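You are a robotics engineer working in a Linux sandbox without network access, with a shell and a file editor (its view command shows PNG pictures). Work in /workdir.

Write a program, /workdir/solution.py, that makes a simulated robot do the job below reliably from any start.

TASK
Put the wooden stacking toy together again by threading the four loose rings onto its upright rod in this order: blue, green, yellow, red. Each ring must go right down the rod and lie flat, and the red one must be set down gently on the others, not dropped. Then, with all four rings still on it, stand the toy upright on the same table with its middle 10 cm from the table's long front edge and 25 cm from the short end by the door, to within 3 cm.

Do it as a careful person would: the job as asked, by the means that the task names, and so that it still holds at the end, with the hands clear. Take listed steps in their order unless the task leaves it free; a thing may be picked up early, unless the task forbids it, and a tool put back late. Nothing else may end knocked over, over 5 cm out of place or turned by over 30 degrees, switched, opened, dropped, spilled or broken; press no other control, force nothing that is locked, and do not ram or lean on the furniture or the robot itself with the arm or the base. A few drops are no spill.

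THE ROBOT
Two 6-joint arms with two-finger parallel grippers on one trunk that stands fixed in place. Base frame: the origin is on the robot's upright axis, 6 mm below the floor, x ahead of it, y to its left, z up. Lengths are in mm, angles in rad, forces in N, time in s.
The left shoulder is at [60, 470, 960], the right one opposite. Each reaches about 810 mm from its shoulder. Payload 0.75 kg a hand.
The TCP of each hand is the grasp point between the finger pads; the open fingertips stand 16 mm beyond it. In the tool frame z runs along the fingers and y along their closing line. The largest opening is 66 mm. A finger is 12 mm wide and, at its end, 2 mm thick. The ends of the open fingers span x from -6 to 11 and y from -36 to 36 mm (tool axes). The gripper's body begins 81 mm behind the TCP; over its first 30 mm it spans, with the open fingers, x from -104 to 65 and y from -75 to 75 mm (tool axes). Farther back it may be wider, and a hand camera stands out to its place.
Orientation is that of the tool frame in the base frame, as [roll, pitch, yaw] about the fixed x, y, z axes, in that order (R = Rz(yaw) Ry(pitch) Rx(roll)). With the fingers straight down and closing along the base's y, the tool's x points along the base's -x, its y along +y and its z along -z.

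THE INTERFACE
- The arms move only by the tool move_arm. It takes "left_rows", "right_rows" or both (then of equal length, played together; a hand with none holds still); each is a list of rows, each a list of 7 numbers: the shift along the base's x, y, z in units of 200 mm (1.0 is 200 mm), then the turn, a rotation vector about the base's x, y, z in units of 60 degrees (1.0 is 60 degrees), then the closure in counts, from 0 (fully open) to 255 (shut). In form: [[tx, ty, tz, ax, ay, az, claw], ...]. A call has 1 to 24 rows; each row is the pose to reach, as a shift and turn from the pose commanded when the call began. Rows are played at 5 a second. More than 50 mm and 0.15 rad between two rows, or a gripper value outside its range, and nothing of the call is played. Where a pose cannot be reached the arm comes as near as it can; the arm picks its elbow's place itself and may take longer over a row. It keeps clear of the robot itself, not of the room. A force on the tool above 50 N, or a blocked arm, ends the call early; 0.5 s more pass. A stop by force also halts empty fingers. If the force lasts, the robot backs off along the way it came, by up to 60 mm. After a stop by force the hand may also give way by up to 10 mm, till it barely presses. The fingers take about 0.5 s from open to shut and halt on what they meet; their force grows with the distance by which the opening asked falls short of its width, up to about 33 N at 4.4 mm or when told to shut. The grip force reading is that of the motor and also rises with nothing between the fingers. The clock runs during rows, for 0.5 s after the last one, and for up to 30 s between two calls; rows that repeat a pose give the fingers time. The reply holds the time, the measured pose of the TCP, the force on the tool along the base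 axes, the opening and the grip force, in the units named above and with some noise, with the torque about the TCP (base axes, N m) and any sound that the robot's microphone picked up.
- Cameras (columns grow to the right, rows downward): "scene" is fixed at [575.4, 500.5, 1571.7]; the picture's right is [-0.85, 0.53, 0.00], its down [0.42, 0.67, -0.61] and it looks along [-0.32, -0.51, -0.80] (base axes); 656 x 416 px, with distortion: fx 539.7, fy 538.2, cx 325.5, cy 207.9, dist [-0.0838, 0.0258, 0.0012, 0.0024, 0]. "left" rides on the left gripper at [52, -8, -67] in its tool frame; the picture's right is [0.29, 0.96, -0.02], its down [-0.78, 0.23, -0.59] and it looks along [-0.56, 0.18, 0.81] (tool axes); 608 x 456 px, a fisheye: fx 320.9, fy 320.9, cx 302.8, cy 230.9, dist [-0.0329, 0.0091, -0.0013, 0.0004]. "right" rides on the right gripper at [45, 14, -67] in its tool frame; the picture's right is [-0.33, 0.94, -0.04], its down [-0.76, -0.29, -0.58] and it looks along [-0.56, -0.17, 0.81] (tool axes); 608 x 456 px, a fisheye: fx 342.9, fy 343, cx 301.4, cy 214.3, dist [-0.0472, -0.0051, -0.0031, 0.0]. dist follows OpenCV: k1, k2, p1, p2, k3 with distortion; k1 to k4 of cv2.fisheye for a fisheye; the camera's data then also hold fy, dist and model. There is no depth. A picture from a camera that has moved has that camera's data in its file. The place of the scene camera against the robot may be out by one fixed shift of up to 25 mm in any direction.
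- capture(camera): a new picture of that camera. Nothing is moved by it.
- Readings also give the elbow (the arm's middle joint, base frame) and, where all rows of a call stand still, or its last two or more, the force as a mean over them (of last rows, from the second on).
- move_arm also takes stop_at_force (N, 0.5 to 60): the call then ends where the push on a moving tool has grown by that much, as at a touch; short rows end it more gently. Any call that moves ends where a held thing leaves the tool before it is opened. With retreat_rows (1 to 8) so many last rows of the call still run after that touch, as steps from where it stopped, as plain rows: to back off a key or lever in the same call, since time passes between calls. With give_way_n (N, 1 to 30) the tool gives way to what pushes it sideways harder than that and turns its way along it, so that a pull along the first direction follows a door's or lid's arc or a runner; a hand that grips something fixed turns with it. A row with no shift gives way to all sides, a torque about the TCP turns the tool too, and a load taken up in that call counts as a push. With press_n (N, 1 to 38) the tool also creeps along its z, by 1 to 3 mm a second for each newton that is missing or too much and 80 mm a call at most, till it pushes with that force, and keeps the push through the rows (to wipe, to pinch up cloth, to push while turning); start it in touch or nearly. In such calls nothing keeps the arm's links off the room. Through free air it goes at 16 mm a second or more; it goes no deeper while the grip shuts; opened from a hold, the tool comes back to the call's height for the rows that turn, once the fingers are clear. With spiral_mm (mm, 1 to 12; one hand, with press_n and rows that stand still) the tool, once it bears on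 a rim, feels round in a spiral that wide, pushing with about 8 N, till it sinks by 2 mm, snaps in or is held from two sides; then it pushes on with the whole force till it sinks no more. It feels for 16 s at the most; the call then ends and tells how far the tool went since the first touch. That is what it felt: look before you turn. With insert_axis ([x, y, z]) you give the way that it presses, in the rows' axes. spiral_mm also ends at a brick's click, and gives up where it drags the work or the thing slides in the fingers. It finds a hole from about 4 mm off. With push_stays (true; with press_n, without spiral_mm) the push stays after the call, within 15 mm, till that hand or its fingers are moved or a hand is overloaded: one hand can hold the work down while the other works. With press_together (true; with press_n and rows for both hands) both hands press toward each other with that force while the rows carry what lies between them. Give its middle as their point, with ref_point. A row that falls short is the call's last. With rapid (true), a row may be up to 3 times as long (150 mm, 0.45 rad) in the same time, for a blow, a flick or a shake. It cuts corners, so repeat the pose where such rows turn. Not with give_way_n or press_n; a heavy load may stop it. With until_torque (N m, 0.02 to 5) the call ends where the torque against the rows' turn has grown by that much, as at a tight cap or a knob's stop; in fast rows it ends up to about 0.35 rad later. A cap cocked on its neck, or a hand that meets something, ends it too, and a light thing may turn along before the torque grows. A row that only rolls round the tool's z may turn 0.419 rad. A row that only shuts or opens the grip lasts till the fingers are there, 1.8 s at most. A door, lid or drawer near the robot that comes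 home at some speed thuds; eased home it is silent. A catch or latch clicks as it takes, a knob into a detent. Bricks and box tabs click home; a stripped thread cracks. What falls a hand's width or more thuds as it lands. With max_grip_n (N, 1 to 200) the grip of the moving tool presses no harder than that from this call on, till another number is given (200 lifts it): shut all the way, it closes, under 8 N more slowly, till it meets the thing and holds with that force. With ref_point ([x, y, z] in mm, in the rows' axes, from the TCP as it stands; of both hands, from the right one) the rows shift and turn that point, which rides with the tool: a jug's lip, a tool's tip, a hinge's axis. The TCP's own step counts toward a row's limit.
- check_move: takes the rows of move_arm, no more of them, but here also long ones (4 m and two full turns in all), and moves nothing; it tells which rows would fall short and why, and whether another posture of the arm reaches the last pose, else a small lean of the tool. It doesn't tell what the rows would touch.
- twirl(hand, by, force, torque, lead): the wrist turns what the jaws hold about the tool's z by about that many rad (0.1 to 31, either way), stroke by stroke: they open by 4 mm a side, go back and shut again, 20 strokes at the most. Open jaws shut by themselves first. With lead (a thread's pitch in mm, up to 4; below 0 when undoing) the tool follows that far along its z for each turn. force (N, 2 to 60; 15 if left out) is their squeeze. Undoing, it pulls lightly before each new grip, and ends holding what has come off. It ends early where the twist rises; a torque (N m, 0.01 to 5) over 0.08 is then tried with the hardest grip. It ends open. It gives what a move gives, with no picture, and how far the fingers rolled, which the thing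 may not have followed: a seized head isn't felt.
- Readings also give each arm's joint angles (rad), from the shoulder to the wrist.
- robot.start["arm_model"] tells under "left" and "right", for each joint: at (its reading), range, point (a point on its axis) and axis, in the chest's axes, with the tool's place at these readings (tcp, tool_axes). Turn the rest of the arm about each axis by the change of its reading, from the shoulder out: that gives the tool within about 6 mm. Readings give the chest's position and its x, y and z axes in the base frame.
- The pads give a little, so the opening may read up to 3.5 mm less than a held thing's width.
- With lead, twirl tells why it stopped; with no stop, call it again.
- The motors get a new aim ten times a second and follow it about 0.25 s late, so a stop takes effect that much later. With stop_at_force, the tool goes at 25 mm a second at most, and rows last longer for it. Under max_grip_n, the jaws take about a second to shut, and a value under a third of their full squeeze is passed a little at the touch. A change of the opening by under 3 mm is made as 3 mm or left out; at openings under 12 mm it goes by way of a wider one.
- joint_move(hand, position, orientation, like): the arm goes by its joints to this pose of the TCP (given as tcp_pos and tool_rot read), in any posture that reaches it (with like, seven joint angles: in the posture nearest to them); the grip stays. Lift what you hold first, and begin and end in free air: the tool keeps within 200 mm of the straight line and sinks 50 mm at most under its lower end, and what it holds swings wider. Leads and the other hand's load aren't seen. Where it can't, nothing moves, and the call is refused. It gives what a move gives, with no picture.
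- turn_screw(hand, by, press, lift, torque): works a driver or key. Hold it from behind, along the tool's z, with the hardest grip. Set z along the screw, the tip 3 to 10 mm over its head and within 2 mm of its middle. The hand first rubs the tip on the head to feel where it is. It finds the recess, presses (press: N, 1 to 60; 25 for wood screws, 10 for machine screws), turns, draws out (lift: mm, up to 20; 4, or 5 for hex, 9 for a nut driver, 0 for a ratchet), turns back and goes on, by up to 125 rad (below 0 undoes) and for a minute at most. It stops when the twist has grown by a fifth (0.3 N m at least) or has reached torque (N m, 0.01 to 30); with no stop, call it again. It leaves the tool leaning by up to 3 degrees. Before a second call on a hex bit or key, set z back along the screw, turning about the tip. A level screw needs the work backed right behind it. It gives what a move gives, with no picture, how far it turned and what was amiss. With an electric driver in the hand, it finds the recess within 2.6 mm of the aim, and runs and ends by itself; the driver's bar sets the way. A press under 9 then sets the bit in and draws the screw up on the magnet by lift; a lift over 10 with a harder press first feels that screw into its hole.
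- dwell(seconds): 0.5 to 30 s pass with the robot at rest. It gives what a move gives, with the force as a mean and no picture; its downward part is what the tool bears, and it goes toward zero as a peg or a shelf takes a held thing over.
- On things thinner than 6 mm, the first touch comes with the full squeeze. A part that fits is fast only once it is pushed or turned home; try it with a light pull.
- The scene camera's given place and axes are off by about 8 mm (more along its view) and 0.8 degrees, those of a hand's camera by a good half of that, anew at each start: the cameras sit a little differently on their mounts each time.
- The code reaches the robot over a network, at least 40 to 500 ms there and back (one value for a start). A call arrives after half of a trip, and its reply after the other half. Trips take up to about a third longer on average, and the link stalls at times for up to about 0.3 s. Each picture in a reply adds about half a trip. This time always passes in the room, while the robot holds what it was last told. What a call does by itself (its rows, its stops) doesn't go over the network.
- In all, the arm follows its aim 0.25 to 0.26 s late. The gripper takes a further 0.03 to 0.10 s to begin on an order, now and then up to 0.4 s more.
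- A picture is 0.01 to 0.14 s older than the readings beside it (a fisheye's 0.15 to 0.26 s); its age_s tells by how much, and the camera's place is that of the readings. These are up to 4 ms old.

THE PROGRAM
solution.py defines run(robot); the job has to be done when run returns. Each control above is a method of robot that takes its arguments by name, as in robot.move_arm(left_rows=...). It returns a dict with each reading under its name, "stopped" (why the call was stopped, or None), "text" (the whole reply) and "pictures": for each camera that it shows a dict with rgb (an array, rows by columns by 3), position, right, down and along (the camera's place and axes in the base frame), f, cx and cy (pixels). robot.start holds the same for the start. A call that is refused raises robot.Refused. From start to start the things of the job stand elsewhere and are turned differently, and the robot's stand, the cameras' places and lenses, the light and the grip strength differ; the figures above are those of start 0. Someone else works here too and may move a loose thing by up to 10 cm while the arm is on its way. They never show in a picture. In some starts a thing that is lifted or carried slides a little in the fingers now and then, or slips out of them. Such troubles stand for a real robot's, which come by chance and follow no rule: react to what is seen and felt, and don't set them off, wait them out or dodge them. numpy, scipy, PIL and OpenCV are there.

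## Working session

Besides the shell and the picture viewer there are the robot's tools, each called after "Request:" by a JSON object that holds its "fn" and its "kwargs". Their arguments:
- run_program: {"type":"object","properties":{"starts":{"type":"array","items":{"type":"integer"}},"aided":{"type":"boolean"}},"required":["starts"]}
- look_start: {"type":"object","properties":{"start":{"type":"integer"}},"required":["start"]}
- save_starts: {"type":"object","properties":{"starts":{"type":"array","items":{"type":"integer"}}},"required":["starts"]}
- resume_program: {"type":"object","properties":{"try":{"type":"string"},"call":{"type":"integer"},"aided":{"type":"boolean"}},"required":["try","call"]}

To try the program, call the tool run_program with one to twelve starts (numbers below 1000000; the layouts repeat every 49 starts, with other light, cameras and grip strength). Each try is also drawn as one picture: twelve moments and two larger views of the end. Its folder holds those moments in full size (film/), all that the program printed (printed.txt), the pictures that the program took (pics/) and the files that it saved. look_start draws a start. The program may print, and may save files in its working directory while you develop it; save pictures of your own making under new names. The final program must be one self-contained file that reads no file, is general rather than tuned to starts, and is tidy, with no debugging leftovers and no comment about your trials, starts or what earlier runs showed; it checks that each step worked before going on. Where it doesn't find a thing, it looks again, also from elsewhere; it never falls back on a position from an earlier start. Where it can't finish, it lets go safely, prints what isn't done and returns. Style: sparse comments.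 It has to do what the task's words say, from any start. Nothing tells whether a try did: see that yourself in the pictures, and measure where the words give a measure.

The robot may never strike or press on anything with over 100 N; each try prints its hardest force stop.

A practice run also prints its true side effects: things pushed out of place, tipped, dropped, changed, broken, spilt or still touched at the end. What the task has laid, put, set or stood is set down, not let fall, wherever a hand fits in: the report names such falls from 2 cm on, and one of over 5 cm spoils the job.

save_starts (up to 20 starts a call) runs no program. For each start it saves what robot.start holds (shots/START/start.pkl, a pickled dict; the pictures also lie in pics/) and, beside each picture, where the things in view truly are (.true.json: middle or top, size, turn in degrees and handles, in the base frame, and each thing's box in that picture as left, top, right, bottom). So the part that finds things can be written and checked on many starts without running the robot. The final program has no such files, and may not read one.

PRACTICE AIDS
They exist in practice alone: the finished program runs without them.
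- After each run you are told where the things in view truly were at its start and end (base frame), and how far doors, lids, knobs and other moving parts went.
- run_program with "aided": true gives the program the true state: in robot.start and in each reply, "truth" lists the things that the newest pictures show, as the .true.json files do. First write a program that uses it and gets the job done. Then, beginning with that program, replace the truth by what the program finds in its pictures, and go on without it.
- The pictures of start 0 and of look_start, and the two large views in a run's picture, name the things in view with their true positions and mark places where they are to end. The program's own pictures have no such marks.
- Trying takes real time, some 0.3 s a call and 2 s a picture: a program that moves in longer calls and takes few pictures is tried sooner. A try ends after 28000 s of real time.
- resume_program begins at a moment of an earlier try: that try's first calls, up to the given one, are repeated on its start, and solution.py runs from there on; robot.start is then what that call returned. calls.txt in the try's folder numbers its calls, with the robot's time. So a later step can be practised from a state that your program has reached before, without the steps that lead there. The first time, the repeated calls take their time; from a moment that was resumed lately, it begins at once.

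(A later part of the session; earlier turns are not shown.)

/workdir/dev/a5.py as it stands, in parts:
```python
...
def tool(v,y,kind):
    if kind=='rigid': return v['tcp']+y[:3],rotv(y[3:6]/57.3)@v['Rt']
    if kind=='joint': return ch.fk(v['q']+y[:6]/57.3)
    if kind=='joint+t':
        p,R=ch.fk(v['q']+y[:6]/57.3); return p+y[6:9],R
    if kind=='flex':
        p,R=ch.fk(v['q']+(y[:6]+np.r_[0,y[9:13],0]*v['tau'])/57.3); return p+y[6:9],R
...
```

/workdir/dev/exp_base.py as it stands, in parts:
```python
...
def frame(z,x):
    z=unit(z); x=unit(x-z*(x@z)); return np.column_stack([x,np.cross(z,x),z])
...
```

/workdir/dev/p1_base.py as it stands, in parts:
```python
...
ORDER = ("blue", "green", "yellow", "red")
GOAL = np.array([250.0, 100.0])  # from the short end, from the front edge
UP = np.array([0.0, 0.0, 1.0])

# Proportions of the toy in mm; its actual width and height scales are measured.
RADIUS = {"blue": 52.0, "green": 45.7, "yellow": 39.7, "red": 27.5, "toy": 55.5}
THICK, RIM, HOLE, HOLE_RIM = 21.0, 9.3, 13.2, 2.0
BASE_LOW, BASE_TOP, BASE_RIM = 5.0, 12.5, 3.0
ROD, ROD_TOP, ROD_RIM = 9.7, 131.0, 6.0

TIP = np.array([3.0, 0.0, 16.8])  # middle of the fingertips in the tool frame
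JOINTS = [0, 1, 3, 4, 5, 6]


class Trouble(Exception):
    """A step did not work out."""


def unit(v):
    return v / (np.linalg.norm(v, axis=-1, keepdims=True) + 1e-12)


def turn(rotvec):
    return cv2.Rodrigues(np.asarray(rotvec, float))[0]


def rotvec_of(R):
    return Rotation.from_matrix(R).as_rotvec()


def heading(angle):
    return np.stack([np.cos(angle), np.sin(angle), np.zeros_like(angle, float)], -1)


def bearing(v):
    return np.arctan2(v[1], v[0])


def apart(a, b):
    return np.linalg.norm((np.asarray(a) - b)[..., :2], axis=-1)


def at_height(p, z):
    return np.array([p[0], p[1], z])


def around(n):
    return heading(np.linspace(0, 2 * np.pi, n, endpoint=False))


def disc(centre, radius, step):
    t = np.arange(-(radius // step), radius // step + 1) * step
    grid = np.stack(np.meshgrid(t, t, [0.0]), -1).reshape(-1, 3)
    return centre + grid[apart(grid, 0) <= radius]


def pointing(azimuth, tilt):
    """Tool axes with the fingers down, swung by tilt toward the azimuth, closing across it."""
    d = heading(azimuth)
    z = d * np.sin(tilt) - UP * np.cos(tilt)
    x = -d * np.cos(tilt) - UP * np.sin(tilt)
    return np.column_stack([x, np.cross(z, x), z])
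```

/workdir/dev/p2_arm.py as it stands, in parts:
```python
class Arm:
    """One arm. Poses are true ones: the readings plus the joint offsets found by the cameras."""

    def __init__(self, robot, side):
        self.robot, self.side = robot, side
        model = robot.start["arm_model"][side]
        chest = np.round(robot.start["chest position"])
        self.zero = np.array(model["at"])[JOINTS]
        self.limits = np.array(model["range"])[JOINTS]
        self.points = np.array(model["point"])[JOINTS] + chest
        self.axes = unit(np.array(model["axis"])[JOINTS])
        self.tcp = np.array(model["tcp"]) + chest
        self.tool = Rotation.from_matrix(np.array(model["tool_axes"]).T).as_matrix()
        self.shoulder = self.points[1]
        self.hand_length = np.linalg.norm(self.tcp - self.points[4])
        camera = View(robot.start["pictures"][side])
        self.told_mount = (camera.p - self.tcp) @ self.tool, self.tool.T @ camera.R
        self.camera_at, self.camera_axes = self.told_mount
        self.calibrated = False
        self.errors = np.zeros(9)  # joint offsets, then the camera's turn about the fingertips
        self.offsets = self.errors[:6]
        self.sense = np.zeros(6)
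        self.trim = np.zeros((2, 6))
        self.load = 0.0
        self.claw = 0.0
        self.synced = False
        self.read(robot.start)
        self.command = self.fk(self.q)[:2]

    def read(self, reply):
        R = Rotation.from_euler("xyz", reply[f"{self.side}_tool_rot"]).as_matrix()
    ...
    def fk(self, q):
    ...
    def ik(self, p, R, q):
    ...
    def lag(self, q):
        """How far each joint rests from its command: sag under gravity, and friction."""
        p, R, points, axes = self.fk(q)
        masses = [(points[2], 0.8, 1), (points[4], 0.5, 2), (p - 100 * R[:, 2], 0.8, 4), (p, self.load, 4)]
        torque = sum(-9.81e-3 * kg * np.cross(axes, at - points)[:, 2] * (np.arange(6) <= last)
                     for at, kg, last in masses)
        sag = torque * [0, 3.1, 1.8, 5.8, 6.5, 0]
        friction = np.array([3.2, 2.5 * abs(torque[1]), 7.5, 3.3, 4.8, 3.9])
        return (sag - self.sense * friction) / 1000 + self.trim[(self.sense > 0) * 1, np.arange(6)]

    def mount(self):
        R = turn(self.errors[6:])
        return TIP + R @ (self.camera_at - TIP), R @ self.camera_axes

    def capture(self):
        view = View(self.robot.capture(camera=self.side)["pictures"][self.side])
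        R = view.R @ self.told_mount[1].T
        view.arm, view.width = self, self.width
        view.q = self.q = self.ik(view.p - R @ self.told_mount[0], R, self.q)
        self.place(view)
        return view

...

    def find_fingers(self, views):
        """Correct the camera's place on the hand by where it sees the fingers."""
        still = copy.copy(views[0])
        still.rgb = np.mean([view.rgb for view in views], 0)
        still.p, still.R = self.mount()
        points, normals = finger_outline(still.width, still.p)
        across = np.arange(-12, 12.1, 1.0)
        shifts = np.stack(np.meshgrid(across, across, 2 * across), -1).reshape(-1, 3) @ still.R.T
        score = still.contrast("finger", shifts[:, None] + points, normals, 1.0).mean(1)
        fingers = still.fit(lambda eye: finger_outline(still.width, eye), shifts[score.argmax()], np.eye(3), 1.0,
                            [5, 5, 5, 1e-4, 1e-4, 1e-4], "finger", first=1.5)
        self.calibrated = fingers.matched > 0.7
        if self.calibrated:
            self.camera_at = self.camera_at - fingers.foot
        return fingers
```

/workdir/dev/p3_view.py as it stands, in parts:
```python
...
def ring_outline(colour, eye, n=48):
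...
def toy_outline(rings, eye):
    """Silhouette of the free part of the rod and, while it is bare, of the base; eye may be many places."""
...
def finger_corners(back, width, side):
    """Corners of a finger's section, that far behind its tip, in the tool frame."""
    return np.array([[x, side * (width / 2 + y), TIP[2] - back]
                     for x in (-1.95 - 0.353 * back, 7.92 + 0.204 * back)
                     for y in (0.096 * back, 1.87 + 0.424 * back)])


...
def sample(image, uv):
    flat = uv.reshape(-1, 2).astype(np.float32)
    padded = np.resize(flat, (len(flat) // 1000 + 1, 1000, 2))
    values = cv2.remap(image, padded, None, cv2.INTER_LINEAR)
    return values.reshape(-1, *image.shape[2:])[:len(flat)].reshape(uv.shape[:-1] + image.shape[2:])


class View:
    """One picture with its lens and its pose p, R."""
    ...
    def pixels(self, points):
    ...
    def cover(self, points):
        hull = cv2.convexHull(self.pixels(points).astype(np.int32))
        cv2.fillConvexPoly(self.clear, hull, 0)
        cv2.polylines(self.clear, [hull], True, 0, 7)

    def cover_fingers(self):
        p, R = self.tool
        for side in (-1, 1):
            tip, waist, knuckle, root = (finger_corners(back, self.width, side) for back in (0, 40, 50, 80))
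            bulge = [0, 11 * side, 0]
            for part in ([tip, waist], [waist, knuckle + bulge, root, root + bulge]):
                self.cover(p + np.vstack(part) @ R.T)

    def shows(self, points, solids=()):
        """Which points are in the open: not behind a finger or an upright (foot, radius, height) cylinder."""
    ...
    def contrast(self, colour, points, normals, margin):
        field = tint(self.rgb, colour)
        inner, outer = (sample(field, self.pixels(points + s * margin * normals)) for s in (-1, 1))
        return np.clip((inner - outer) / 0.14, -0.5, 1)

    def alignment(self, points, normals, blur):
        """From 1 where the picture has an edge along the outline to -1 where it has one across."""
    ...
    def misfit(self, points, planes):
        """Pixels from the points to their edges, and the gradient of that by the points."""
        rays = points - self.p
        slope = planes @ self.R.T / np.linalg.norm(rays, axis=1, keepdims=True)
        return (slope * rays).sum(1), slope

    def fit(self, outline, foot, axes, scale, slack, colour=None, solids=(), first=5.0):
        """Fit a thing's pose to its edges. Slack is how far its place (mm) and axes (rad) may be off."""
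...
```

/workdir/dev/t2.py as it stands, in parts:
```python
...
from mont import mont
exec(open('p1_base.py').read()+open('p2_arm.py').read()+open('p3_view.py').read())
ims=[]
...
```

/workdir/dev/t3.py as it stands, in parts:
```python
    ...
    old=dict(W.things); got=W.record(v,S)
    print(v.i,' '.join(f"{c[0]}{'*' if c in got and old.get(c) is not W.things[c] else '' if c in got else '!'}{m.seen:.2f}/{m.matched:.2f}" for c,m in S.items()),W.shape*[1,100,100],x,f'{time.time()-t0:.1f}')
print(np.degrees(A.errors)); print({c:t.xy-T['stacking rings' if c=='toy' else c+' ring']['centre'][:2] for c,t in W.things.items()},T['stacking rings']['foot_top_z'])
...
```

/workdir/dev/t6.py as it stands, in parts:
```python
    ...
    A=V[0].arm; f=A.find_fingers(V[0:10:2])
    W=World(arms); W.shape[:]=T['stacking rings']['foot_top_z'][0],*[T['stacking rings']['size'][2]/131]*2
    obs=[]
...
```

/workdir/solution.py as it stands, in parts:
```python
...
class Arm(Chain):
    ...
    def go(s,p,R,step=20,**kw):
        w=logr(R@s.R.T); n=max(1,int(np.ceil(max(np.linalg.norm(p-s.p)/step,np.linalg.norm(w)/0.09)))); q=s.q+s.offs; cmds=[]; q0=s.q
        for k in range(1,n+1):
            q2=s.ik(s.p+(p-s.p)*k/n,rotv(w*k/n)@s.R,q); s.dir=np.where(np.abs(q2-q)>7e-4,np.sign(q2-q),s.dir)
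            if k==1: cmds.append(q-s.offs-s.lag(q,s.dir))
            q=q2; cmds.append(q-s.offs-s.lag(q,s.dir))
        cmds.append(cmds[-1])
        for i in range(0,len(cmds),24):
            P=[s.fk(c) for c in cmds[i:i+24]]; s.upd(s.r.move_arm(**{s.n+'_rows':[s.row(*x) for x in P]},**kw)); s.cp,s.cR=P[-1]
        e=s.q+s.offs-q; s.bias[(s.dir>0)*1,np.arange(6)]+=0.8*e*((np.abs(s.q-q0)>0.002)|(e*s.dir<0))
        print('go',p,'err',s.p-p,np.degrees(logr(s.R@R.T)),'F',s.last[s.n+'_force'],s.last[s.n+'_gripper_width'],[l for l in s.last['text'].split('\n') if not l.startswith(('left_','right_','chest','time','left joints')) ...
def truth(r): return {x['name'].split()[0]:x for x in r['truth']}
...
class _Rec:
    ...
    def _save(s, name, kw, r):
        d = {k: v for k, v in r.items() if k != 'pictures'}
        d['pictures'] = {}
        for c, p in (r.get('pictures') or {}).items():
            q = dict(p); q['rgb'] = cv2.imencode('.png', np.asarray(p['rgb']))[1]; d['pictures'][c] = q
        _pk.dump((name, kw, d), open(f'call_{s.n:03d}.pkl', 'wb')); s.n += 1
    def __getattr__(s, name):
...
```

```bash
cd /workdir/dev && python3 - <<'E'
s=open('p1_base.py').read()
s=s.replace("# Proportions of the toy in mm; its actual width and height scales are measured.","# Proportions of the toy in mm; its actual size is measured.")
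s=s.replace('''JOINTS = [0, 1, 3, 4, 5, 6]
''','''JOINTS = [0, 1, 3, 4, 5, 6]
OPEN = 66.0
REACH = 585.0  # of the wrist, from the shoulder
DECK_FRONT, DECK_TOP = 195.0, 835.0  # the robot's own deck
''')
s=s.replace('''def pointing(''','''def levelled(R, up):
    """R after the least turn that makes its own direction up point upward."""
    axis = np.cross(R @ up, UP)
    return turn(unit(axis) * angle_between(R @ up, UP)) @ R


def angle_between(a, b):
    return np.arctan2(np.linalg.norm(np.cross(a, b)), a @ b)


def pointing(''')
open('p1_base.py','w').write(s)

s=open('p2_arm.py').read()
s=s.replace('''        self.load = 0.0
''','''        self.grip = None
''')
s=s.replace('''        masses = [(points[2], 0.8, 1), (points[4], 0.5, 2), (p - 100 * R[:, 2], 0.8, 4), (p, self.load, 4)]
''','''        load = WEIGHT[self.grip.name] if self.grip else 0.0
        masses = [(points[2], 0.8, 1), (points[4], 0.5, 2), (p - 100 * R[:, 2], 0.8, 4), (p, load, 4)]
''')
s=s.replace('''    def mount(self):''','''    def within_reach(self, p, R):
        """p, drawn in toward the shoulder if the arm is too short for it."""
        wrist = p - self.hand_length * R[:, 2] - self.shoulder
        excess = apart(wrist, 0) - np.sqrt(max(REACH ** 2 - wrist[2] ** 2, 0))
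        return p - heading(bearing(wrist)) * max(excess, 0)

    def reaches(self, p, R):
        if apart(self.within_reach(p, R), p) > 0.1:
            return False
        q = self.ik(p, R, self.zero)
        inside = (q > self.limits[:, 0] + 0.12) & (q < self.limits[:, 1] - 0.12)
        return inside.all() and q[4] > 0.3 and np.linalg.norm(self.fk(q)[0] - p) < 1

    def command_for(self, q):
        return self.fk(q - self.offsets - self.lag(q))[:2]

    def sync(self):
        """Give the arm a known command where it stands, since rows count from the last command."""
        p, R = self.command_for(self.q + self.offsets)
        try:
            reply = self.robot.joint_move(hand=self.side, position=p.tolist(), like=np.insert(self.q, 2, 0).tolist(),
                                          orientation=Rotation.from_matrix(R).as_euler("xyz").tolist())
        except self.robot.Refused:
            return
        self.read(reply)
        self.command, self.synced = (p, R), not reply["stopped"]

    def play(self, poses):
        for i in range(0, len(poses), 24):
            (p0, R0), part = self.command, poses[i:i + 24]
            rows = [np.r_[(p - p0) / 200, rotvec_of(R @ R0.T) * 3 / np.pi, self.claw].tolist() for p, R in part]
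            try:
                reply = self.robot.move_arm(**{f"{self.side}_rows": rows})
            except self.robot.Refused as refusal:
                self.synced = False
                raise Trouble(f"a move was refused ({refusal})")
            self.read(reply)
            self.command = part[-1]
            if reply["stopped"] or "out of reach" in reply["text"]:
                self.command, self.synced = self.fk(self.q)[:2], False
                raise Trouble(f"the {self.side} arm stopped short ({reply['stopped'] or 'out of reach'})")

    def go(self, p, R, step=35.0, free=True):
        """Move in a straight line, by step mm a row; gives how far from p the hand came to rest."""
        if not self.synced:
            self.sync()
        start, axes = self.pose
        swing = rotvec_of(R @ axes.T)
        n = int(max(np.linalg.norm(p - start) / step, np.linalg.norm(swing) / 0.11)) + 1
        path, commands = [self.q + self.offsets], []
        for k in range(1, n + 1):
            path.append(self.ik(start + (p - start) * k / n, turn(swing * k / n) @ axes, path[-1]))
            change = path[-1] - path[-2]
            self.sense = np.where(np.abs(change) > 7e-4, np.sign(change), self.sense)
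            commands += [self.command_for(q) for q in path[len(commands):]]
        self.play(commands + commands[-1:])
        if free:
            error = self.q + self.offsets - path[-1]
            telling = (np.abs(self.q + self.offsets - path[0]) > 0.002) | (error * self.sense < 0)
            self.trim[(self.sense > 0) * 1, np.arange(6)] += 0.8 * np.clip(error, -0.006, 0.006) * telling
            np.clip(self.trim, -0.02, 0.02, out=self.trim)
        return np.linalg.norm(self.pose[0] - p)

    def settle(self, p, R, step=5.0):
        for _ in range(3):
            if self.go(p, R, step) < 1.0:
                break

    def open_to(self, width):
        self.claw = np.clip(255 * (1 - width / OPEN), 0, 255)
        self.play([self.command] * 3)

    def mount(self):''')
s=s.replace('''        view = View(self.robot.capture(''','''        time.sleep(0.5)
        view = View(self.robot.capture(''')
s=s.replace('''        camera = View(robot.start["pictures"][side])
        self.told_mount = (camera.p - self.tcp) @ self.tool, self.tool.T @ camera.R
        self.camera_at, self.camera_axes = self.told_mount
''','')
s=s.replace('''        self.command = self.fk(self.q)[:2]

    def read''','''        self.command = p, R = self.pose
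        camera = View(robot.start["pictures"][side])
        self.told_mount = self.camera_at, self.camera_axes = (camera.p - p) @ R, R.T @ camera.R

    def read''')
s=s.replace('''    def capture(self):''','''    def hull(self, width):
        """Points on the fingers, the gripper's body and the camera, in the tool frame."""
        fingers = [finger_corners(back, width + 22 * (back > 45), side) for back in range(0, 81, 10) for side in (-1, 1)]
        body = list(itertools.product(np.linspace(-104, 65, 9), np.linspace(-75, 75, 8), (-81, -115)))
        camera = np.array(list(itertools.product((-23, 0, 23), (-23, 0, 23), (-26, 2))))
        return np.vstack([*fingers, body, self.camera_at + camera @ self.camera_axes.T])

    def capture(self):''')
s=s.replace("        return fingers\n","")
open('p2_arm.py','w').write(s)
s=open('p1_base.py').read()
s=s.replace('''ROD, ROD_TOP, ROD_RIM = 9.7, 131.0, 6.0
''','''ROD, ROD_TOP, ROD_RIM = 9.7, 131.0, 6.0
WEIGHT = {"blue": 0.1, "green": 0.08, "yellow": 0.06, "red": 0.03, "toy": 0.35}  # kg, roughly
''')
open('p1_base.py','w').write(s)
E
cat > p4_world.py <<'E'
class Thing:
    """A ring or the toy, for as long as it rests in one place, level mm above the table."""

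    def __init__(self, name, at, level=0.0):
        self.name, self.xy, self.level = name, np.array(at[:2], float), level


class World:
    """Where everything is. All pictures of the hand cameras are fitted together with the arms' errors."""

    ARM_SPREAD = np.radians([1.0, 1.5, 1.5, 3.0, 2.0, 2.0, 0.5, 0.5, 0.3])
    USUAL_SHAPE, SHAPE_SPREAD = np.array([745.0, 1.02, 0.0]), np.array([40.0, 0.04, 0.004])
    VIEW_SPREAD = np.array([0.4, 0.4, 0.4, 0.002, 0.002, 0.002, 0.4])  # place, turn, edge bias in pixels

    def __init__(self, arms):
        self.arms = arms
        self.shape = self.USUAL_SHAPE.copy()  # the table's height, the toy's size and its stretch in height
        self.things = {}
        self.stacked = 0
        self.views = []
        self.corner = self.sides = None

    @property
    def scale(self):
        return self.shape[1] + self.shape[2] * UP

    @property
    def top_ring(self):
        return ORDER[self.stacked - 1] if self.stacked else None

    def height(self, level):
        return self.shape[0] + level * self.scale[2]

    def radius(self, name):
        return RADIUS[name] * self.scale[0]

    def foot(self, thing):
        return at_height(thing.xy, self.height(thing.level))

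    def where(self, name):
        return self.foot(self.things[name])

    def level(self, name):
        return BASE_TOP + THICK * ORDER.index(name) if name in ORDER[:self.stacked] else 0.0

    def times_seen(self, name):
        return sum(self.things.get(name) in view.marks for view in self.views)

    def on_table(self, uv):
        return self.corner + np.asarray(uv) @ self.sides

    def solids(self, but=None):
        """Everything known as upright cylinders: foot, radius, height."""
        parts = [(name, RADIUS[name], THICK) for name in ORDER[self.stacked:]]
        parts += [("toy", RADIUS["toy"], BASE_TOP), ("toy", ROD, ROD_TOP)]
        parts += [("toy", RADIUS[name], self.level(name) + THICK) for name in ORDER[:self.stacked] if name != but]
        return [(self.where(name), radius * self.scale[0], top * self.scale[2])
                for name, radius, top in parts if name != but and name in self.things]

    def adjust(self, rounds):
        """Least squares over all sightings; gives the covariance and each thing's columns in it."""
        things = list(dict.fromkeys(thing for view in self.views for thing in view.marks))
        columns = {thing: [21 + 2 * i, 22 + 2 * i] for i, thing in enumerate(things)}
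        spread = np.r_[self.ARM_SPREAD, self.ARM_SPREAD, self.SHAPE_SPREAD, np.full(2 * len(things), 300.0)]
        for _ in range(rounds):
            H = np.diag(spread ** -2.0)
            g = np.zeros(len(H))
            g[:21] = H[:21, :21] @ np.r_[self.arms[0].errors, self.arms[1].errors, self.shape - self.USUAL_SHAPE]
            for view in self.views:
                first = 9 * self.arms.index(view.arm)
                used = np.r_[first:first + 9, 18:21, np.ravel([columns[thing] for thing in view.marks])]
                block = self.equations(view)
                H[np.ix_(used, used)] += block[:-1, :-1]
                g[used] += block[:-1, -1]
            step = np.linalg.solve(H, g)
            self.arms[0].errors -= step[:9]
            self.arms[1].errors -= step[9:18]
            self.shape -= step[18:21]
            for thing in things:
                thing.xy -= step[columns[thing]]
        for view in self.views:
            view.arm.place(view)
        return np.linalg.inv(H), columns

    def equations(self, view):
        """One picture's normal equations, with its own small errors eliminated."""
        by_arm, rows = view.arm.place(view), []
        for i, (thing, mark) in enumerate(view.marks.items()):
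            points = self.foot(thing) + mark.local * self.scale
            error, slope = view.misfit(points, mark.planes)
            by_camera = -np.hstack([slope, np.cross(points - view.p, slope)])
            by_scale = slope * (mark.local + thing.level * UP)
            by_things = np.kron(np.eye(len(view.marks))[i], slope[:, :2])
            noise = 0.7 + 0.4 * np.linalg.norm(slope, axis=1, keepdims=True)
            rows.append(np.column_stack([by_camera, np.ones(len(error)), by_camera @ by_arm, slope[:, 2],
                                         by_scale.sum(1), by_scale[:, 2], by_things, error]) / noise)
        N = np.vstack(rows).T @ np.vstack(rows)
        return N[7:, 7:] - N[7:, :7] @ np.linalg.solve(N[:7, :7] + np.diag(self.VIEW_SPREAD ** -2.0), N[:7, 7:])

    def record(self, view, sightings):
        """Enter a picture's sightings. One that disagrees with the last counts, if clear, as a thing moved."""
        if view in self.views:
            self.views.remove(view)
        view.marks = {Thing(name, mark.foot, self.level(name)): mark for name, mark in sightings.items() if mark}
        if not view.marks:
            return set()
        self.views.append(view)
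        covariance, columns = self.adjust(2)
        known = [new for new in view.marks if self.things.get(new.name) in columns]

        def merit(group):
            D = np.zeros((2 * len(group), len(covariance)))
            for i, new in enumerate(group):
                D[[2 * i, 2 * i + 1], columns[new]] = 1
                D[[2 * i, 2 * i + 1], columns[self.things[new.name]]] = -1
            gap = np.ravel([new.xy - self.things[new.name].xy for new in group])
            return 14 * len(group) - gap @ np.linalg.solve(D @ covariance @ D.T + 0.1 * np.eye(len(gap)), gap)

        unmoved = max((group for n in range(len(known) + 1) for group in itertools.combinations(known, n)), key=merit)
        view.marks = {self.things[new.name] if new in unmoved else new: mark
                      for new, mark in view.marks.items() if new in unmoved or mark.clear}
        self.things.update({thing.name: thing for thing in view.marks})
        if not view.marks:
            self.views.pop()
        self.adjust(2)
        return {thing.name for thing in view.marks}

    def observe(self, view, doubt=2.0):
        """Find the known things in a hand camera's picture; gives the names of those seen."""
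        view.arm.place(view)
        view.cover_fingers()
        grip, seen = view.arm.grip, set()
        if grip and grip.name != "toy" and self.sight_held(view, grip):
            seen.add(grip.name)
        sightings = {colour: self.sight_ring(view, colour, doubt)
                     for colour in ORDER[max(self.stacked - 1, 0):] if colour in self.things}
        if "toy" in self.things:
            sightings["toy"] = self.sight_toy(view, sightings.get(self.top_ring))
        seen |= self.record(view, sightings)
        if self.top_ring in seen and apart(self.where("toy"), self.where(self.top_ring)) > 5:
            self.things["toy"] = Thing("toy", self.where(self.top_ring))
            seen.discard("toy")
        return seen

    def seek_ring(self, view, colour, grid, margin):
        """Where on the grid a ring's colour stands out best, and how well."""
        points, normals = ring_outline(colour, view.p - grid.mean(0), 24)
        points = grid[:, None] + points * self.scale
        seen = view.shows(points)
        score = (view.contrast(colour, points, normals, margin) * seen).sum(1) / (seen.sum(1) + 8)
        return grid[score.argmax()], score.max()

    def sight_ring(self, view, colour, doubt):
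        """A ring at or near its last place; doubt is how far its height may be off."""
        slack = [10 + doubt, 10 + doubt, doubt, 0.001 * doubt, 0.001 * doubt, 0.001]
        marks = []
        for reach in (6, 135):
            foot, score = self.seek_ring(view, colour, disc(self.where(colour), reach, 3.0), 4.0)
            if score > 0.15:
                marks.append(view.fit(lambda eye: ring_outline(colour, eye), foot, np.eye(3), self.scale, slack,
                                      colour, self.solids(but=colour)))
        return best_of(marks)

    def sight_held(self, view, grip):
        """Measure how a ring sits in the fingers, and mask it out."""
        p, R = view.tool
        outline = lambda eye: ring_outline(grip.name, eye)
        mark = best_of([view.fit(outline, p + R @ grip.foot, R @ grip.axes, self.scale, [5, 5, 5, 0.15, 0.15, 0.15],
                                 grip.name, first=first) for first in (4.0, 12.0)])
        if mark:
            grip.foot, grip.axes = (mark.foot - p) @ R, R.T @ mark.axes
        foot, axes = p + R @ grip.foot, R @ grip.axes
        view.cover(foot + outline((view.p - foot) @ axes)[0] * self.scale @ axes.T)
        return mark

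    def seek_toy(self, views, near, reach):
        """Where in these pictures the toy's outline fits best, and how well."""
        for step, blur in ((4.0, 2.0), (1.0, 0.8))[reach < 8:]:
            grid = disc(at_height(near, self.height(0)), reach, step)
            total = count = 0
            for view in views:
                points, normals = toy_outline(self.stacked, view.p - grid)
                points = grid[:, None] + points * self.scale
                seen = view.shows(points)
                total += (view.alignment(points, normals, blur) * seen).sum(1)
                count += seen.sum(1) + 10
            score = total / count
            for foot, radius, _ in self.solids(but="toy"):
                score[apart(grid, foot) < radius + 30] = -1
            near, reach = grid[score.argmax()], 6
        return near, score.max()

    def sight_toy(self, view, top_ring):
        near = top_ring.foot if top_ring else self.where("toy")
        marks = []
        for reach in (4,) if self.stacked else (4, 135):
            foot, score = self.seek_toy([view], near, reach)
            if score > 0.25:
                marks.append(view.fit(lambda eye: toy_outline(self.stacked, eye), foot, np.eye(3), self.scale,
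                                      [3, 3, 1, 0.003, 0.003, 0.001], None, self.solids(but="toy"), 2.0))
        return best_of(marks)

    def find_corner(self):
        """Fit the table's front edge and the short end beside the toy to all pictures; tells whether both stand out."""
        toy = self.where("toy")
        yaws, gaps = np.radians(np.arange(-125.0, -10.0)), np.arange(10.0, 280.0, 2.5)
        along, inward = heading(yaws)[:, None, None], heading(yaws + np.pi / 2)[:, None, None]
        scores = []
        for way, across, length in ((along, inward, 380), (inward, along, 200)):
            points = toy - across * gaps[:, None, None] + way * np.linspace(0, length, 20)[:, None]
            total = count = 0
            for view in self.views:
                seen = view.shows(points, self.solids())
                inner, outer = (sample(view.rgb, view.pixels(points + 3 * s * across)) for s in (1, -1))
                total += (np.minimum(np.linalg.norm(inner - outer, axis=-1) / 40, 1) * seen).sum(-1)
                count += seen.sum(-1) + 2
            scores.append(total / count)
        best = (scores[0].max(1) + scores[1].max(1)).argmax()
        self.sides = heading(yaws[best] + np.array([0, np.pi / 2]))
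        self.corner = toy - gaps[[scores[1][best].argmax(), scores[0][best].argmax()]] @ self.sides
        self.dbg = scores, best
        return min(score[best].max() for score in scores) > 0.4


E
cat >> p3_view.py <<'E'
def best_of(sightings):
    return max((s for s in sightings if s.usable), key=lambda s: s.seen * s.matched ** 2, default=None)


E
cat > p5_job.py <<'E'
class Grip:
    """How a thing sits in the fingers: its foot and axes in the tool frame, and the opening to come in with.

    The rod and the red ring fit between the fingers. The wider rings are taken by their wall, one finger in the hole.
    """

    def __init__(self, world, name, tilt, side):
        self.name, self.tilt, self.side = name, tilt, side
        size, thick = world.scale[0], THICK * world.scale[2]
        if name == "toy":
            self.width, self.opening = 2 * ROD * size, 50.0
            tip = [16 * tilt - 1, 0, ROD_TOP * world.scale[2] - 28]
        elif name == "red":
            self.width, self.opening = 2 * world.radius(name), OPEN
            tip = [8 * tilt - 0.5, 0, 3.5]
        else:
            hole = HOLE * size - 1
            self.width = world.radius(name) - hole
            self.opening = self.width + 13
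            tip = [13 * tilt - 1, -side * (hole + self.width / 2), thick / 3]
        R = pointing(0.0, tilt)
        self.foot, self.axes = TIP - (tip + 5 * np.sin(tilt) * UP) @ R, R.T
        self.meant = self.foot, self.axes

    def pose(self, foot, azimuth):
        R = levelled(pointing(azimuth, 0.0), self.axes[:, 2])
        return foot - R @ self.foot, R

    @property
    def tip_height(self):
        """Of the fingertips above the thing's foot."""
        return (TIP - self.foot) @ self.axes[:, 2] - 5 * abs(self.axes[0, 2])


class Job:
    EASY_TILT, THREADING_TILT, UTMOST_TILT = np.radians([12, 27, 45])
    HOVER = 32.0
    BACK = 270.0  # from the front edge to the things at the back of the table

    def __init__(self, robot):
        self.robot = robot
        self.arms = [Arm(robot, side) for side in ("left", "right")]
        self.world = World(self.arms)
        self.parked = set()

    # Planning

    def nearest_arm(self, place):
        return min(self.arms, key=lambda arm: apart(arm.shoulder, place))

    def clearance(self, points, but):
        gaps = [np.maximum(points[..., 0] - DECK_FRONT, points[..., 2] - DECK_TOP), points[..., 2] - self.world.height(0) + 8]
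        for foot, radius, height in self.world.solids(but):
            gaps.append(np.maximum(apart(points, foot) - radius, points[..., 2] - foot[2] - height) - 8 * (height > 110))
        return np.min(gaps)

    def approach(self, arm, grip, foot):
        """The best azimuth for holding a thing at this place, as (cost, azimuth)."""
        hull, options = arm.hull(grip.opening), []
        on_rod = foot[2] > self.world.height(BASE_TOP)
        for swing in np.radians(np.arange(-100, 101, 20)):
            azimuth = bearing(foot - arm.shoulder) + swing
            p, R = grip.pose(foot, azimuth)
            points = np.vstack([arm.within_reach(p + lift * UP, R) + hull @ R.T for lift in (0, 100)])
            gap = self.clearance(points, "toy" if on_rod else grip.name)
            depth = ((points - self.world.corner) @ self.world.sides[1]).max()
            if gap > 0:
                options.append((10 * abs(swing) + 2 * max(11 - gap, 0) + 0.5 * max(depth - self.BACK, 0), azimuth))
        for cost, azimuth in sorted(options):
            p, R = grip.pose(foot, azimuth)
            if arm.reaches(p, R) and arm.reaches(p + (self.HOVER + 12) * UP, R):
                return cost, azimuth
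        return np.inf, None

    def plan(self, arm, name, target, most_tilt):
        """The best grip for taking a thing from where it is to the target, or None."""
        best, least = None, np.inf
        for tilt in np.arange(0, most_tilt + 0.01, np.radians(3)):
            for side in (0,) if name in ("red", "toy") else (1, -1):
                grip = Grip(self.world, name, tilt, side)
                cost = 60 * abs(tilt - self.EASY_TILT)
                if cost < least:
                    cost += sum(self.approach(arm, grip, place)[0] for place in (self.world.where(name), target))
                    outward = -heading(bearing(target - arm.shoulder) + side * np.pi / 2) @ self.world.sides[1]
                    cost += 2 + 2 * outward
                if cost < least:
                    best, least = grip, cost
        return best

    def free_spots(self, colour, cost):
        """Places on the table with room for a ring and the fingers, the cheapest first."""
        world = self.world
        spots = world.on_table(list(itertools.product(range(80, 421, 15), range(75, 166, 15))))
        gap = np.min([apart(spots, foot) - radius for foot, radius, _ in world.solids(but=colour)], 0) - world.radius(colour)
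        costs = cost(spots) + 2 * np.maximum(45 - gap, 0)
        return [spots[i] for i in costs.argsort() if gap[i] > 12]

    # Moving

    def cruise(self, arm, p, R):
        """The pose above p in which the hand and its load pass over the rod."""
        lowest = (arm.hull(OPEN) @ R[2]).min()
        if arm.grip:
            lowest = min(lowest, ((arm.grip.foot + self.world.radius(arm.grip.name) * around(8) @ arm.grip.axes.T) @ R[2]).min())
        return arm.within_reach(at_height(p, max(p[2], self.world.height(ROD_TOP) + 22 - lowest)), R), R

    def travel(self, arm, p, R):
        """Go to a pose by way of a safe height, with the other arm out of the way."""
        for other in self.arms:
            if other is not arm:
                self.park(other)
        self.parked.discard(arm)
        self.fly(arm, p, R)

    def fly(self, arm, p, R):
        for at, axes in (self.cruise(arm, *arm.pose), self.cruise(arm, p, R), (p, R)):
            if np.linalg.norm(at - arm.pose[0]) > 6 or np.linalg.norm(rotvec_of(axes @ arm.pose[1].T)) > 0.05:
                arm.go(at, axes, 22.0 if arm.grip else 36.0)

    def park(self, arm):
        if arm not in self.parked:
            place = arm.shoulder * [1, 0.9, 1] + [190, 0, 130]
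            self.fly(arm, place, pointing(bearing(place - arm.shoulder), 0.0))
            self.parked.add(arm)

    # Looking

    def viewpoint(self, arm, target, swing, height, least_tilt=0.0):
        """A pose that shows the target clear of the fingers, with the camera that high above the table."""
        for tilt, share in itertools.product(np.arange(least_tilt, 0.9, 0.1), (1.0, 0.6, 0.3)):
            R = pointing(bearing(target - arm.shoulder) + swing * share, tilt)
            ray = R @ arm.camera_axes @ [0, -0.3, 1]
            p = target + ray * (self.world.height(0) + height - target[2]) / ray[2] - R @ arm.camera_at
            if arm.reaches(p, R):
                return p, R
        raise Trouble("no place to look from is in reach")

    def look(self, arm):
        return self.world.observe(arm.capture())

    def glance(self, colours):
        """Rough places of loose rings from the scene camera."""
        for arm in self.arms:
            self.park(arm)
        view = View(self.robot.capture(camera="scene")["pictures"]["scene"])
        grid = disc(np.array([430.0, 0.0, self.world.height(0)]), 620, 4.0)
        grid = grid[(grid[:, 0] > 170) & (grid[:, 0] < 750)]
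        for colour in colours:
            place, score = self.world.seek_ring(view, colour, grid, 5.0)
            if score > 0.25:
                self.world.things[colour] = Thing(colour, place)

    def survey(self, arm, target):
        """Look at a place from several sides, which also tells the arm's errors."""
        views = []
        for swing, height, tilt in ((0.0, 400, 0.0), (1.2, 380, 0.0), (0.6, 330, 0.3), (-0.3, 330, 0.25), (-1.0, 350, 0.0)):
            self.travel(arm, *self.viewpoint(arm, target, swing * np.sign(arm.shoulder[1]), height, tilt))
            views.append(arm.capture())
        arm.find_fingers(views)
        for view, doubt in zip(views + views[:2], (30, 12, 8, 5, 4, 2, 2)):
            self.world.observe(view, doubt)

    def ready(self, arm, target):
        for shift in (0, 1, -1):
            if not arm.calibrated:
                self.survey(arm, target + [20 * abs(shift), 60 * shift, 0])
        if not arm.calibrated:
            raise Trouble(f"the {arm.side} camera does not show the fingers")

    def confirm(self, arm, name, looks=4):
        """Look at a thing from several sides until two pictures agree on its place."""
        for swing, height in ((0.0, 290), (0.8, 300), (-0.7, 300), (1.4, 350))[:looks]:
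            target = self.world.where(name) + 50 * UP * (name == "toy")
            self.travel(arm, *self.viewpoint(arm, target, swing * np.sign(arm.shoulder[1]), height, 0.1))
            if name in self.look(arm) and self.world.times_seen(name) > 1:
                return True
        return False

    def find_toy(self, arm, near):
        world = self.world
        views = world.views[-5:]
        for shift in (120, -120, 220, 0):
            world.things["toy"] = Thing("toy", world.seek_toy(views, near, 320)[0])
            if self.confirm(arm, "toy"):
                return
            self.survey(arm, near + [-0.5 * shift, shift, 0])
            views = world.views[-5:]
        raise Trouble("the toy was not found")

    def find_ring(self, colour):
        """Look for a loose ring where it was, then over the whole table."""
        for attempt in range(3):
            if attempt or colour not in self.world.things:
                self.glance([colour])
            if colour in self.world.things:
                place = self.world.where(colour)
                arm = self.nearest_arm(place)
                self.ready(arm, place)
                if self.confirm(arm, colour, 2 + attempt):
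                    return
        raise Lost(f"the {colour} ring was not found")

    def explore(self):
        world = self.world
        for _ in range(3):
            if len(world.things) < len(ORDER):
                self.glance(ORDER)
        places = [world.where(colour) for colour in ORDER if colour in world.things]
        near = places[0] if places else np.array([400.0, 50.0, world.height(0)])
        for colour in ORDER:
            world.things.setdefault(colour, Thing(colour, near))
        arm = self.nearest_arm(near + [0, 80, 0])
        self.ready(arm, near)
        self.find_toy(arm, near)
        if not world.find_corner():
            self.survey(arm, world.where("toy"))
            world.find_corner()

    # Handling

    def take(self, arm, grip):
        """Pick a thing up, after a last look from just above it."""
        world, name = self.world, grip.name
        sign = world.top_ring if name == "toy" else name
        planned = world.where(name)
        azimuth = self.approach(arm, grip, planned)[1]
        hover = (self.HOVER + 10 * (name == "toy")) * UP
        p, R = grip.pose(planned, azimuth)
        self.travel(arm, p + hover + 10 * UP, R)
        arm.open_to(grip.opening)
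        for shift in (0, 0, 10, -10):
            arm.settle(p + hover + shift * R[:, 1], R)
            seen = sign in self.look(arm)
            if apart(world.where(name), planned) > 12:
                raise Trouble(f"the {title(name)} has moved")
            aimed, p = p, grip.pose(world.where(name), azimuth)[0]
            if seen and np.linalg.norm(p - aimed) < 2.5:
                break
        else:
            raise Unseen(f"the {title(name)} is not under the hand")
        if shift:
            arm.settle(p + hover, R)
        arm.go(p + hover - 12 * UP, R, 4.0)
        arm.go(p, R, 4.0, free=False)
        if arm.pose[0][2] - p[2] > 3.5:
            raise Trouble(f"the fingers did not get down around the {title(name)}")
        if abs(arm.pose[0][2] - p[2]) > 0.8:
            arm.go(p, R, 4.0)
        arm.open_to(0)
        if not -6 < arm.width - grip.width < 8:
            raise Trouble(f"the fingers missed the {title(name)}")
        arm.grip, grip.width = grip, arm.width
        if name != "toy":
            del world.things[name]
            arm.go(p + (self.HOVER + 10) * UP, R, 8.0)

    def check_hold(self, arm):
        if arm.width < arm.grip.width / 2:
            raise Trouble(f"the {title(arm.grip.name)} slipped out")

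    def release(self, arm, opening):
        arm.grip = None
        arm.open_to(opening)
        p, R = arm.pose
        arm.go(arm.within_reach(p + 45 * UP, R), R, 8.0, free=False)
        arm.claw = 0.0

    def set_down(self, arm, spot):
        """Lay the held ring on the table."""
        grip = arm.grip
        azimuth = self.approach(arm, grip, spot)[1]
        if azimuth is None:
            return False
        self.travel(arm, *grip.pose(spot + 35 * UP, azimuth))
        self.look(arm)
        self.check_hold(arm)
        arm.go(*grip.pose(spot + 10 * UP, azimuth), 6.0)
        arm.go(*grip.pose(spot - UP, azimuth), 3.0, free=False)
        self.world.things[grip.name] = Thing(grip.name, spot)
        self.release(arm, min(arm.width + 12, OPEN))
        return True

    def bring_nearer(self, colour, threader):
        """Move a ring to where the threading arm gets at it."""
        world = self.world
        place = world.where(colour)
        for arm in sorted(self.arms, key=lambda arm: apart(arm.shoulder, place)):
            def cost(spots):
                stretch = [np.maximum(apart(spots, a.shoulder) - easy, 0) for a, easy in ((threader, 580), (arm, 620))]
                return (stretch[0] ** 2 + stretch[1] ** 2) / 50 + 0.1 * apart(spots, place) + 99 * (apart(spots, place) < 30)

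            for spot in self.free_spots(colour, cost)[:12:3]:
                if self.plan(arm, colour, spot, self.UTMOST_TILT):
                    self.ready(arm, (place + spot) / 2)
                    self.take(arm, self.plan(arm, colour, spot, self.UTMOST_TILT) or self.out_of_reach(colour))
                    if not self.set_down(arm, spot):
                        raise Trouble(f"there is no room for the {colour} ring")
                    return
        self.out_of_reach(colour)

    def out_of_reach(self, name):
        raise Unseen(f"no hand gets at the {title(name)}")

    def over_rod(self, arm, lift):
        return at_height(self.world.where("toy"), self.world.height(ROD_TOP) + lift)

    def aim_at_rod(self, arm):
        """Bring the held ring just above the rod, seeing the rod from beside it and the toy from above."""
        world, grip = self.world, arm.grip
        sign = world.top_ring or "toy"
        for back, aside, lift in ((0, 75, 25), (-15, 95, 35), (45, 50, 25), (0, 120, 60), (70, 0, 40), (20, 80, 100)) * 2:
            azimuth = self.approach(arm, grip, self.over_rod(arm, -10))[1]
            if azimuth is None:
                raise Trouble("the rod is out of reach")
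            offset = back * heading(azimuth) + aside * (grip.side or np.sign(arm.shoulder[1])) * heading(azimuth + np.pi / 2)
            p, R = grip.pose(self.over_rod(arm, lift) + offset, azimuth)
            self.travel(arm, arm.within_reach(p, R), R)
            seen = self.look(arm)
            self.check_ring(arm, seen)
            if sign in seen and world.times_seen(sign) > 1:
                arm.go(*grip.pose(self.over_rod(arm, 22), azimuth), 18.0)
                arm.settle(*grip.pose(self.over_rod(arm, 9), azimuth))
                seen = self.look(arm)
                self.check_ring(arm, seen)
                p, R = grip.pose(self.over_rod(arm, 9), azimuth)
                if sign in seen and np.linalg.norm(p - arm.pose[0]) < 8:
                    arm.settle(p - 6 * UP, R)
                    return azimuth
        raise Trouble("the rod was not seen")

    def check_ring(self, arm, seen):
        self.check_hold(arm)
        grip = arm.grip
        if grip.name not in seen or angle_between(grip.axes[:, 2], grip.meant[1][:, 2]) > 0.35:
            raise Trouble(f"the {grip.name} ring hangs askew")

    def thread(self, arm):
        world, grip = self.world, arm.grip
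        azimuth = self.aim_at_rod(arm)
        seat = at_height(world.where("toy"), world.height(BASE_TOP + THICK * world.stacked))
        p, R = grip.pose(self.over_rod(arm, -min(grip.tip_height + 1, 10) if grip.side else -12), azimuth)
        arm.go(p, R, 3.0, free=False)
        if arm.pose[0][2] - p[2] > 4:
            raise Trouble(f"the {grip.name} ring did not go onto the rod")
        if not grip.side:
            arm.go(*grip.pose(seat + 6 * UP, azimuth), 4.0, free=False)
            self.look(arm)
            p = at_height(p, seat[2] - (R @ grip.foot)[2])
            arm.go(p - 2.5 * UP, R, 1.2, free=False)
            if arm.pose[0][2] - p[2] > 3:
                raise Trouble(f"the {grip.name} ring sticks on the rod")
        world.stacked += 1
        world.things[grip.name] = Thing(grip.name, seat, world.level(grip.name))
        world.things["toy"] = Thing("toy", seat)
        self.release(arm, arm.width + 7 if grip.side else OPEN)
        if not self.confirm(arm, grip.name):
            world.stacked -= 1
            world.things[grip.name] = Thing(grip.name, seat)
            raise Unseen(f"the {grip.name} ring does not lie on the toy")

    def stack(self, colour):
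        world = self.world
        if not world.times_seen(colour):
            self.find_ring(colour)
        arm = self.nearest_arm(world.where("toy"))
        self.ready(arm, world.where("toy"))
        grip = self.plan(arm, colour, self.over_rod(arm, -10), self.THREADING_TILT)
        if not grip:
            self.bring_nearer(colour, arm)
            return False
        self.take(arm, grip)
        self.thread(arm)
        return True

    def move_toy(self):
        world = self.world
        goal, place = world.on_table(GOAL), world.where("toy")
        if apart(goal, place) < 8:
            return True
        arms = sorted(self.arms, key=lambda arm: apart(arm.shoulder, (place + goal) / 2) + 60 * (not arm.calibrated))
        for share, arm in itertools.product((1.0, 0.75, 0.5), arms):
            target = at_height(place + (goal - place) * share, world.height(0))
            grip = self.plan(arm, "toy", target, self.UTMOST_TILT)
            if grip:
                break
        else:
            self.out_of_reach("toy")
        self.ready(arm, place)
        self.take(arm, grip)
        p, R = arm.pose
        arm.settle(p + 14 * UP, R, 3.0)
        p, R = grip.pose(target, self.approach(arm, grip, target)[1])
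        arm.go(p + 14 * UP, R, 10.0)
        self.check_hold(arm)
        arm.go(p + 5 * UP, R, 3.0, free=False)
        arm.go(p - 4 * UP, R, 1.5, free=False)
        self.expect_toy(target)
        self.release(arm, grip.opening)
        if not self.confirm(arm, world.top_ring):
            raise Unseen("the toy does not stand where it was set down")
        return False

    def expect_toy(self, place):
        for name in {"toy", self.world.top_ring} - {None}:
            self.world.things[name] = Thing(name, place, self.world.level(name))

    def let_go(self):
        """Set down whatever is held and lift the hands."""
        for arm in set(self.arms) - self.parked:
            grip, (p, R) = arm.grip, arm.pose
            if grip and grip.name == "toy":
                arm.go(at_height(p, self.world.height(0) - (R @ grip.foot)[2] - 3), R, 2.0, free=False)
                self.expect_toy(p + R @ grip.foot)
            elif grip and arm.width > grip.width / 2:
                arm.go(*self.cruise(arm, p, R), 8.0, free=False)
                spots = self.free_spots(grip.name, lambda spots: np.abs(apart(spots, arm.shoulder) - 480))
                if any(self.set_down(arm, spot) for spot in spots):
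                    continue
            self.release(arm, max(arm.width + 12, 30))

    def persist(self, step, name):
        """Repeat a step until it is done, clearing up and looking afresh after each trouble."""
        lost = False
        for _ in range(10):
            try:
                if lost:
                    self.find_again(name)
                lost = False
                if step():
                    return
            except Trouble as trouble:
                print(f"Trying again: {trouble}.")
                lost = isinstance(trouble, Unseen) or any(arm.grip for arm in self.arms)
                self.let_go()
        raise Lost(f"too many tries with the {title(name)}")

    def find_again(self, name):
        if name != "toy":
            return self.find_ring(name)
        if not self.confirm(self.nearest_arm(self.world.where("toy")), self.world.top_ring):
            raise Unseen("the toy was not seen")

    def work(self):
        self.explore()
        for colour in ORDER:
            self.persist(lambda: self.stack(colour), colour)
        self.persist(self.move_toy, "toy")


def run(robot):
    job = Job(robot)
    try:
        job.work()
        print("Done: all four rings are on the toy, and it stands at its place.")
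    except (Trouble, Lost) as trouble:
        left = [f"thread the {colour} ring" for colour in ORDER[job.world.stacked:]] + ["stand the toy at its place"]
        print(f"Stopped: {trouble}. Not done: {', '.join(left)}.")
    for arm in job.arms:
        job.park(arm)
E
python3 - <<'E'
s=open('/workdir/dev/p1_base.py').read()
s=s.replace('''def unit(v):''','''class Unseen(Trouble):
    """A thing is not where it was thought to be."""


class Lost(Exception):
    """The job cannot be finished."""


def title(name):
    return name if name == "toy" else f"{name} ring"


def unit(v):''')
open('/workdir/dev/p1_base.py','w').write(s)
E
cat > trace.py <<'E'


import pickle as _pk, traceback as _tb
np.set_printoptions(precision=1, suppress=True, linewidth=220)
_LOG = open('log.txt', 'w')
class _S: rec = None; job = None; truth = {}; t = 0; depth = 0
def _log(*a): print(f'[{_S.rec.n - 1:3d} {_S.t:5.0f}]' + ' ' * _S.depth, *a, file=_LOG, flush=True)
class _Rec:
    def __init__(s, robot):
        s._r = robot; s.start = robot.start; s.Refused = robot.Refused; s.n = 0
        s._save('start', {}, robot.start)
    def _save(s, name, kw, r):
        d = {k: v for k, v in r.items() if k != 'pictures'}
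        d['pictures'] = {}
        for c, p in (r.get('pictures') or {}).items():
            q = dict(p); q['rgb'] = cv2.imencode('.png', np.asarray(p['rgb']))[1]; d['pictures'][c] = q
        if d['pictures']: _S.truth = {t['name'].replace('stacking rings', 'toy').replace(' ring', ''): t for t in r.get('truth') or []}
        _S.t = r.get('time', _S.t)
        _pk.dump((name, kw, d), open(f'call_{s.n:03d}.pkl', 'wb')); s.n += 1
    def __getattr__(s, name):
        f = getattr(s._r, name)
        def g(**kw):
            r = f(**kw); s._save(name, kw, r)
            x = [l for l in r['text'].split('\n') if not l.startswith(('left_', 'right_', 'chest', 'time', 'left joints', 'right joints', 'taken', 'truth'))]
            if x or r.get('stopped'): _log('!!', name, r.get('stopped'), x)
            return r
        return g
def _fmt(a):
    if isinstance(a, Arm): return a.side
    if isinstance(a, Grip): return f'Grip({a.name} tilt {np.degrees(a.tilt):.0f} side {a.side} w {a.width:.1f})'
    return '' if callable(a) else str(a)
def _wrap(cls, name, after=None):
    f = getattr(cls, name)
    def g(self, *a, **k):
        if not after: _log(name, *map(_fmt, a))
        _S.depth += 1
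        try: r = f(self, *a, **k)
        except Exception as e:
            if not getattr(e, 'logged', 0): _log('EXC', repr(e)); e.logged = 1
            raise
        finally: _S.depth -= 1
        if after: after(self, r, *a, **k)
        return r
    setattr(cls, name, g)
for _n in 'glance survey confirm find_toy find_ring take set_down bring_nearer aim_at_rod thread stack move_toy let_go release'.split():
    if hasattr(Job, _n): _wrap(Job, _n)
def _go(a, r, p, R, step=35, free=True):
    if step < 10 or r > 5: _log('go', a.side[0], p, 'err', a.pose[0] - p, np.degrees(rotvec_of(a.pose[1] @ R.T)), 'w', a.width)
_wrap(Arm, 'go', _go)
_wrap(Arm, 'open_to', lambda a, r, w: _log('open_to', round(w, 1), '->', a.width))
_wrap(Arm, 'find_fingers', lambda a, r, v: _log('fingers', a.calibrated, a.camera_at, a.camera_at - a.told_mount[0]))
def _record(W, r, view, S):
    o = []
    for n, m in S.items():
        if m:
            e = W.where(n)[:2] - _S.truth[n]['centre'][:2] if n in _S.truth and n in r else ''
            o.append(f"{n[0]}{'!' if n not in r else '*' if W.times_seen(n) == 1 else ''}{m.seen:.2f}/{m.matched:.2f}{e}")
    _log('see', view.arm.side[0], ' '.join(o), W.shape * [1, 100, 100])
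_wrap(World, 'record', _record)
def _held(W, m, view, g):
    t = _S.truth.get(g.name); p, R = view.tool; c = p + R @ (g.foot + g.axes[:, 2] * THICK / 2 * W.scale[2])
    _log('held', g.name, m and f'{m.seen:.2f}/{m.matched:.2f}', 'shift', g.foot - g.meant[0], 'turn', np.degrees(np.cross(g.meant[1][:, 2], g.axes[:, 2])), f'tip {g.tip_height:.1f} w {view.width}',
         *(('err', c - t['centre'], 'tilt', t['tilt'], round(np.degrees(angle_between(R @ g.axes[:, 2], UP)), 1)) if t else ()),
         *(('to rod', np.array(t['centre']) - [*_S.truth['toy']['centre'][:2], _S.truth['toy']['foot_top_z'][1] + 10.5]) if t and 'toy' in _S.truth and 'foot_top_z' in _S.truth['toy'] else ()))
_wrap(World, 'sight_held', _held)
def _corner(W, r):
    sc, b = W.dbg if hasattr(W, 'dbg') else ((), 0)
    _log('corner', r, W.corner, round(np.degrees(bearing(W.sides[0]))), 'goal', W.on_table(GOAL), [f'{s[b].max():.2f}/{np.delete(s, np.s_[max(s[b].argmax() - 5, 0):s[b].argmax() + 6], 1).max():.2f}' for s in sc])
_wrap(World, 'find_corner', _corner)
_wrap(Job, '__init__', lambda j, r, robot: setattr(_S, 'job', j))
_run = run
def run(robot):
    _S.rec = _Rec(robot)
    try: _run(_S.rec)
    except Exception: _log(_tb.format_exc()); print(_tb.format_exc()[-400:])
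    W = _S.job.world
    _log('END', {n: W.where(n) for n in W.things}, [np.degrees(a.errors) for a in W.arms], 'cpu', round(time.process_time()))
E
cat > build.sh <<'E'
#!/bin/sh
cd /workdir/dev; cat p1_base.py p3_view.py p2_arm.py p4_world.py p5_job.py > prog.py
if [ "$1" = final ]; then cp prog.py ../solution.py; else cat prog.py trace.py > ../solution.py; fi
python3 -m py_compile ../solution.py && wc -l prog.py
E
chmod +x build.sh; ./build.sh; rm -rf ../__pycache__
```

```text
1182 prog.py
```

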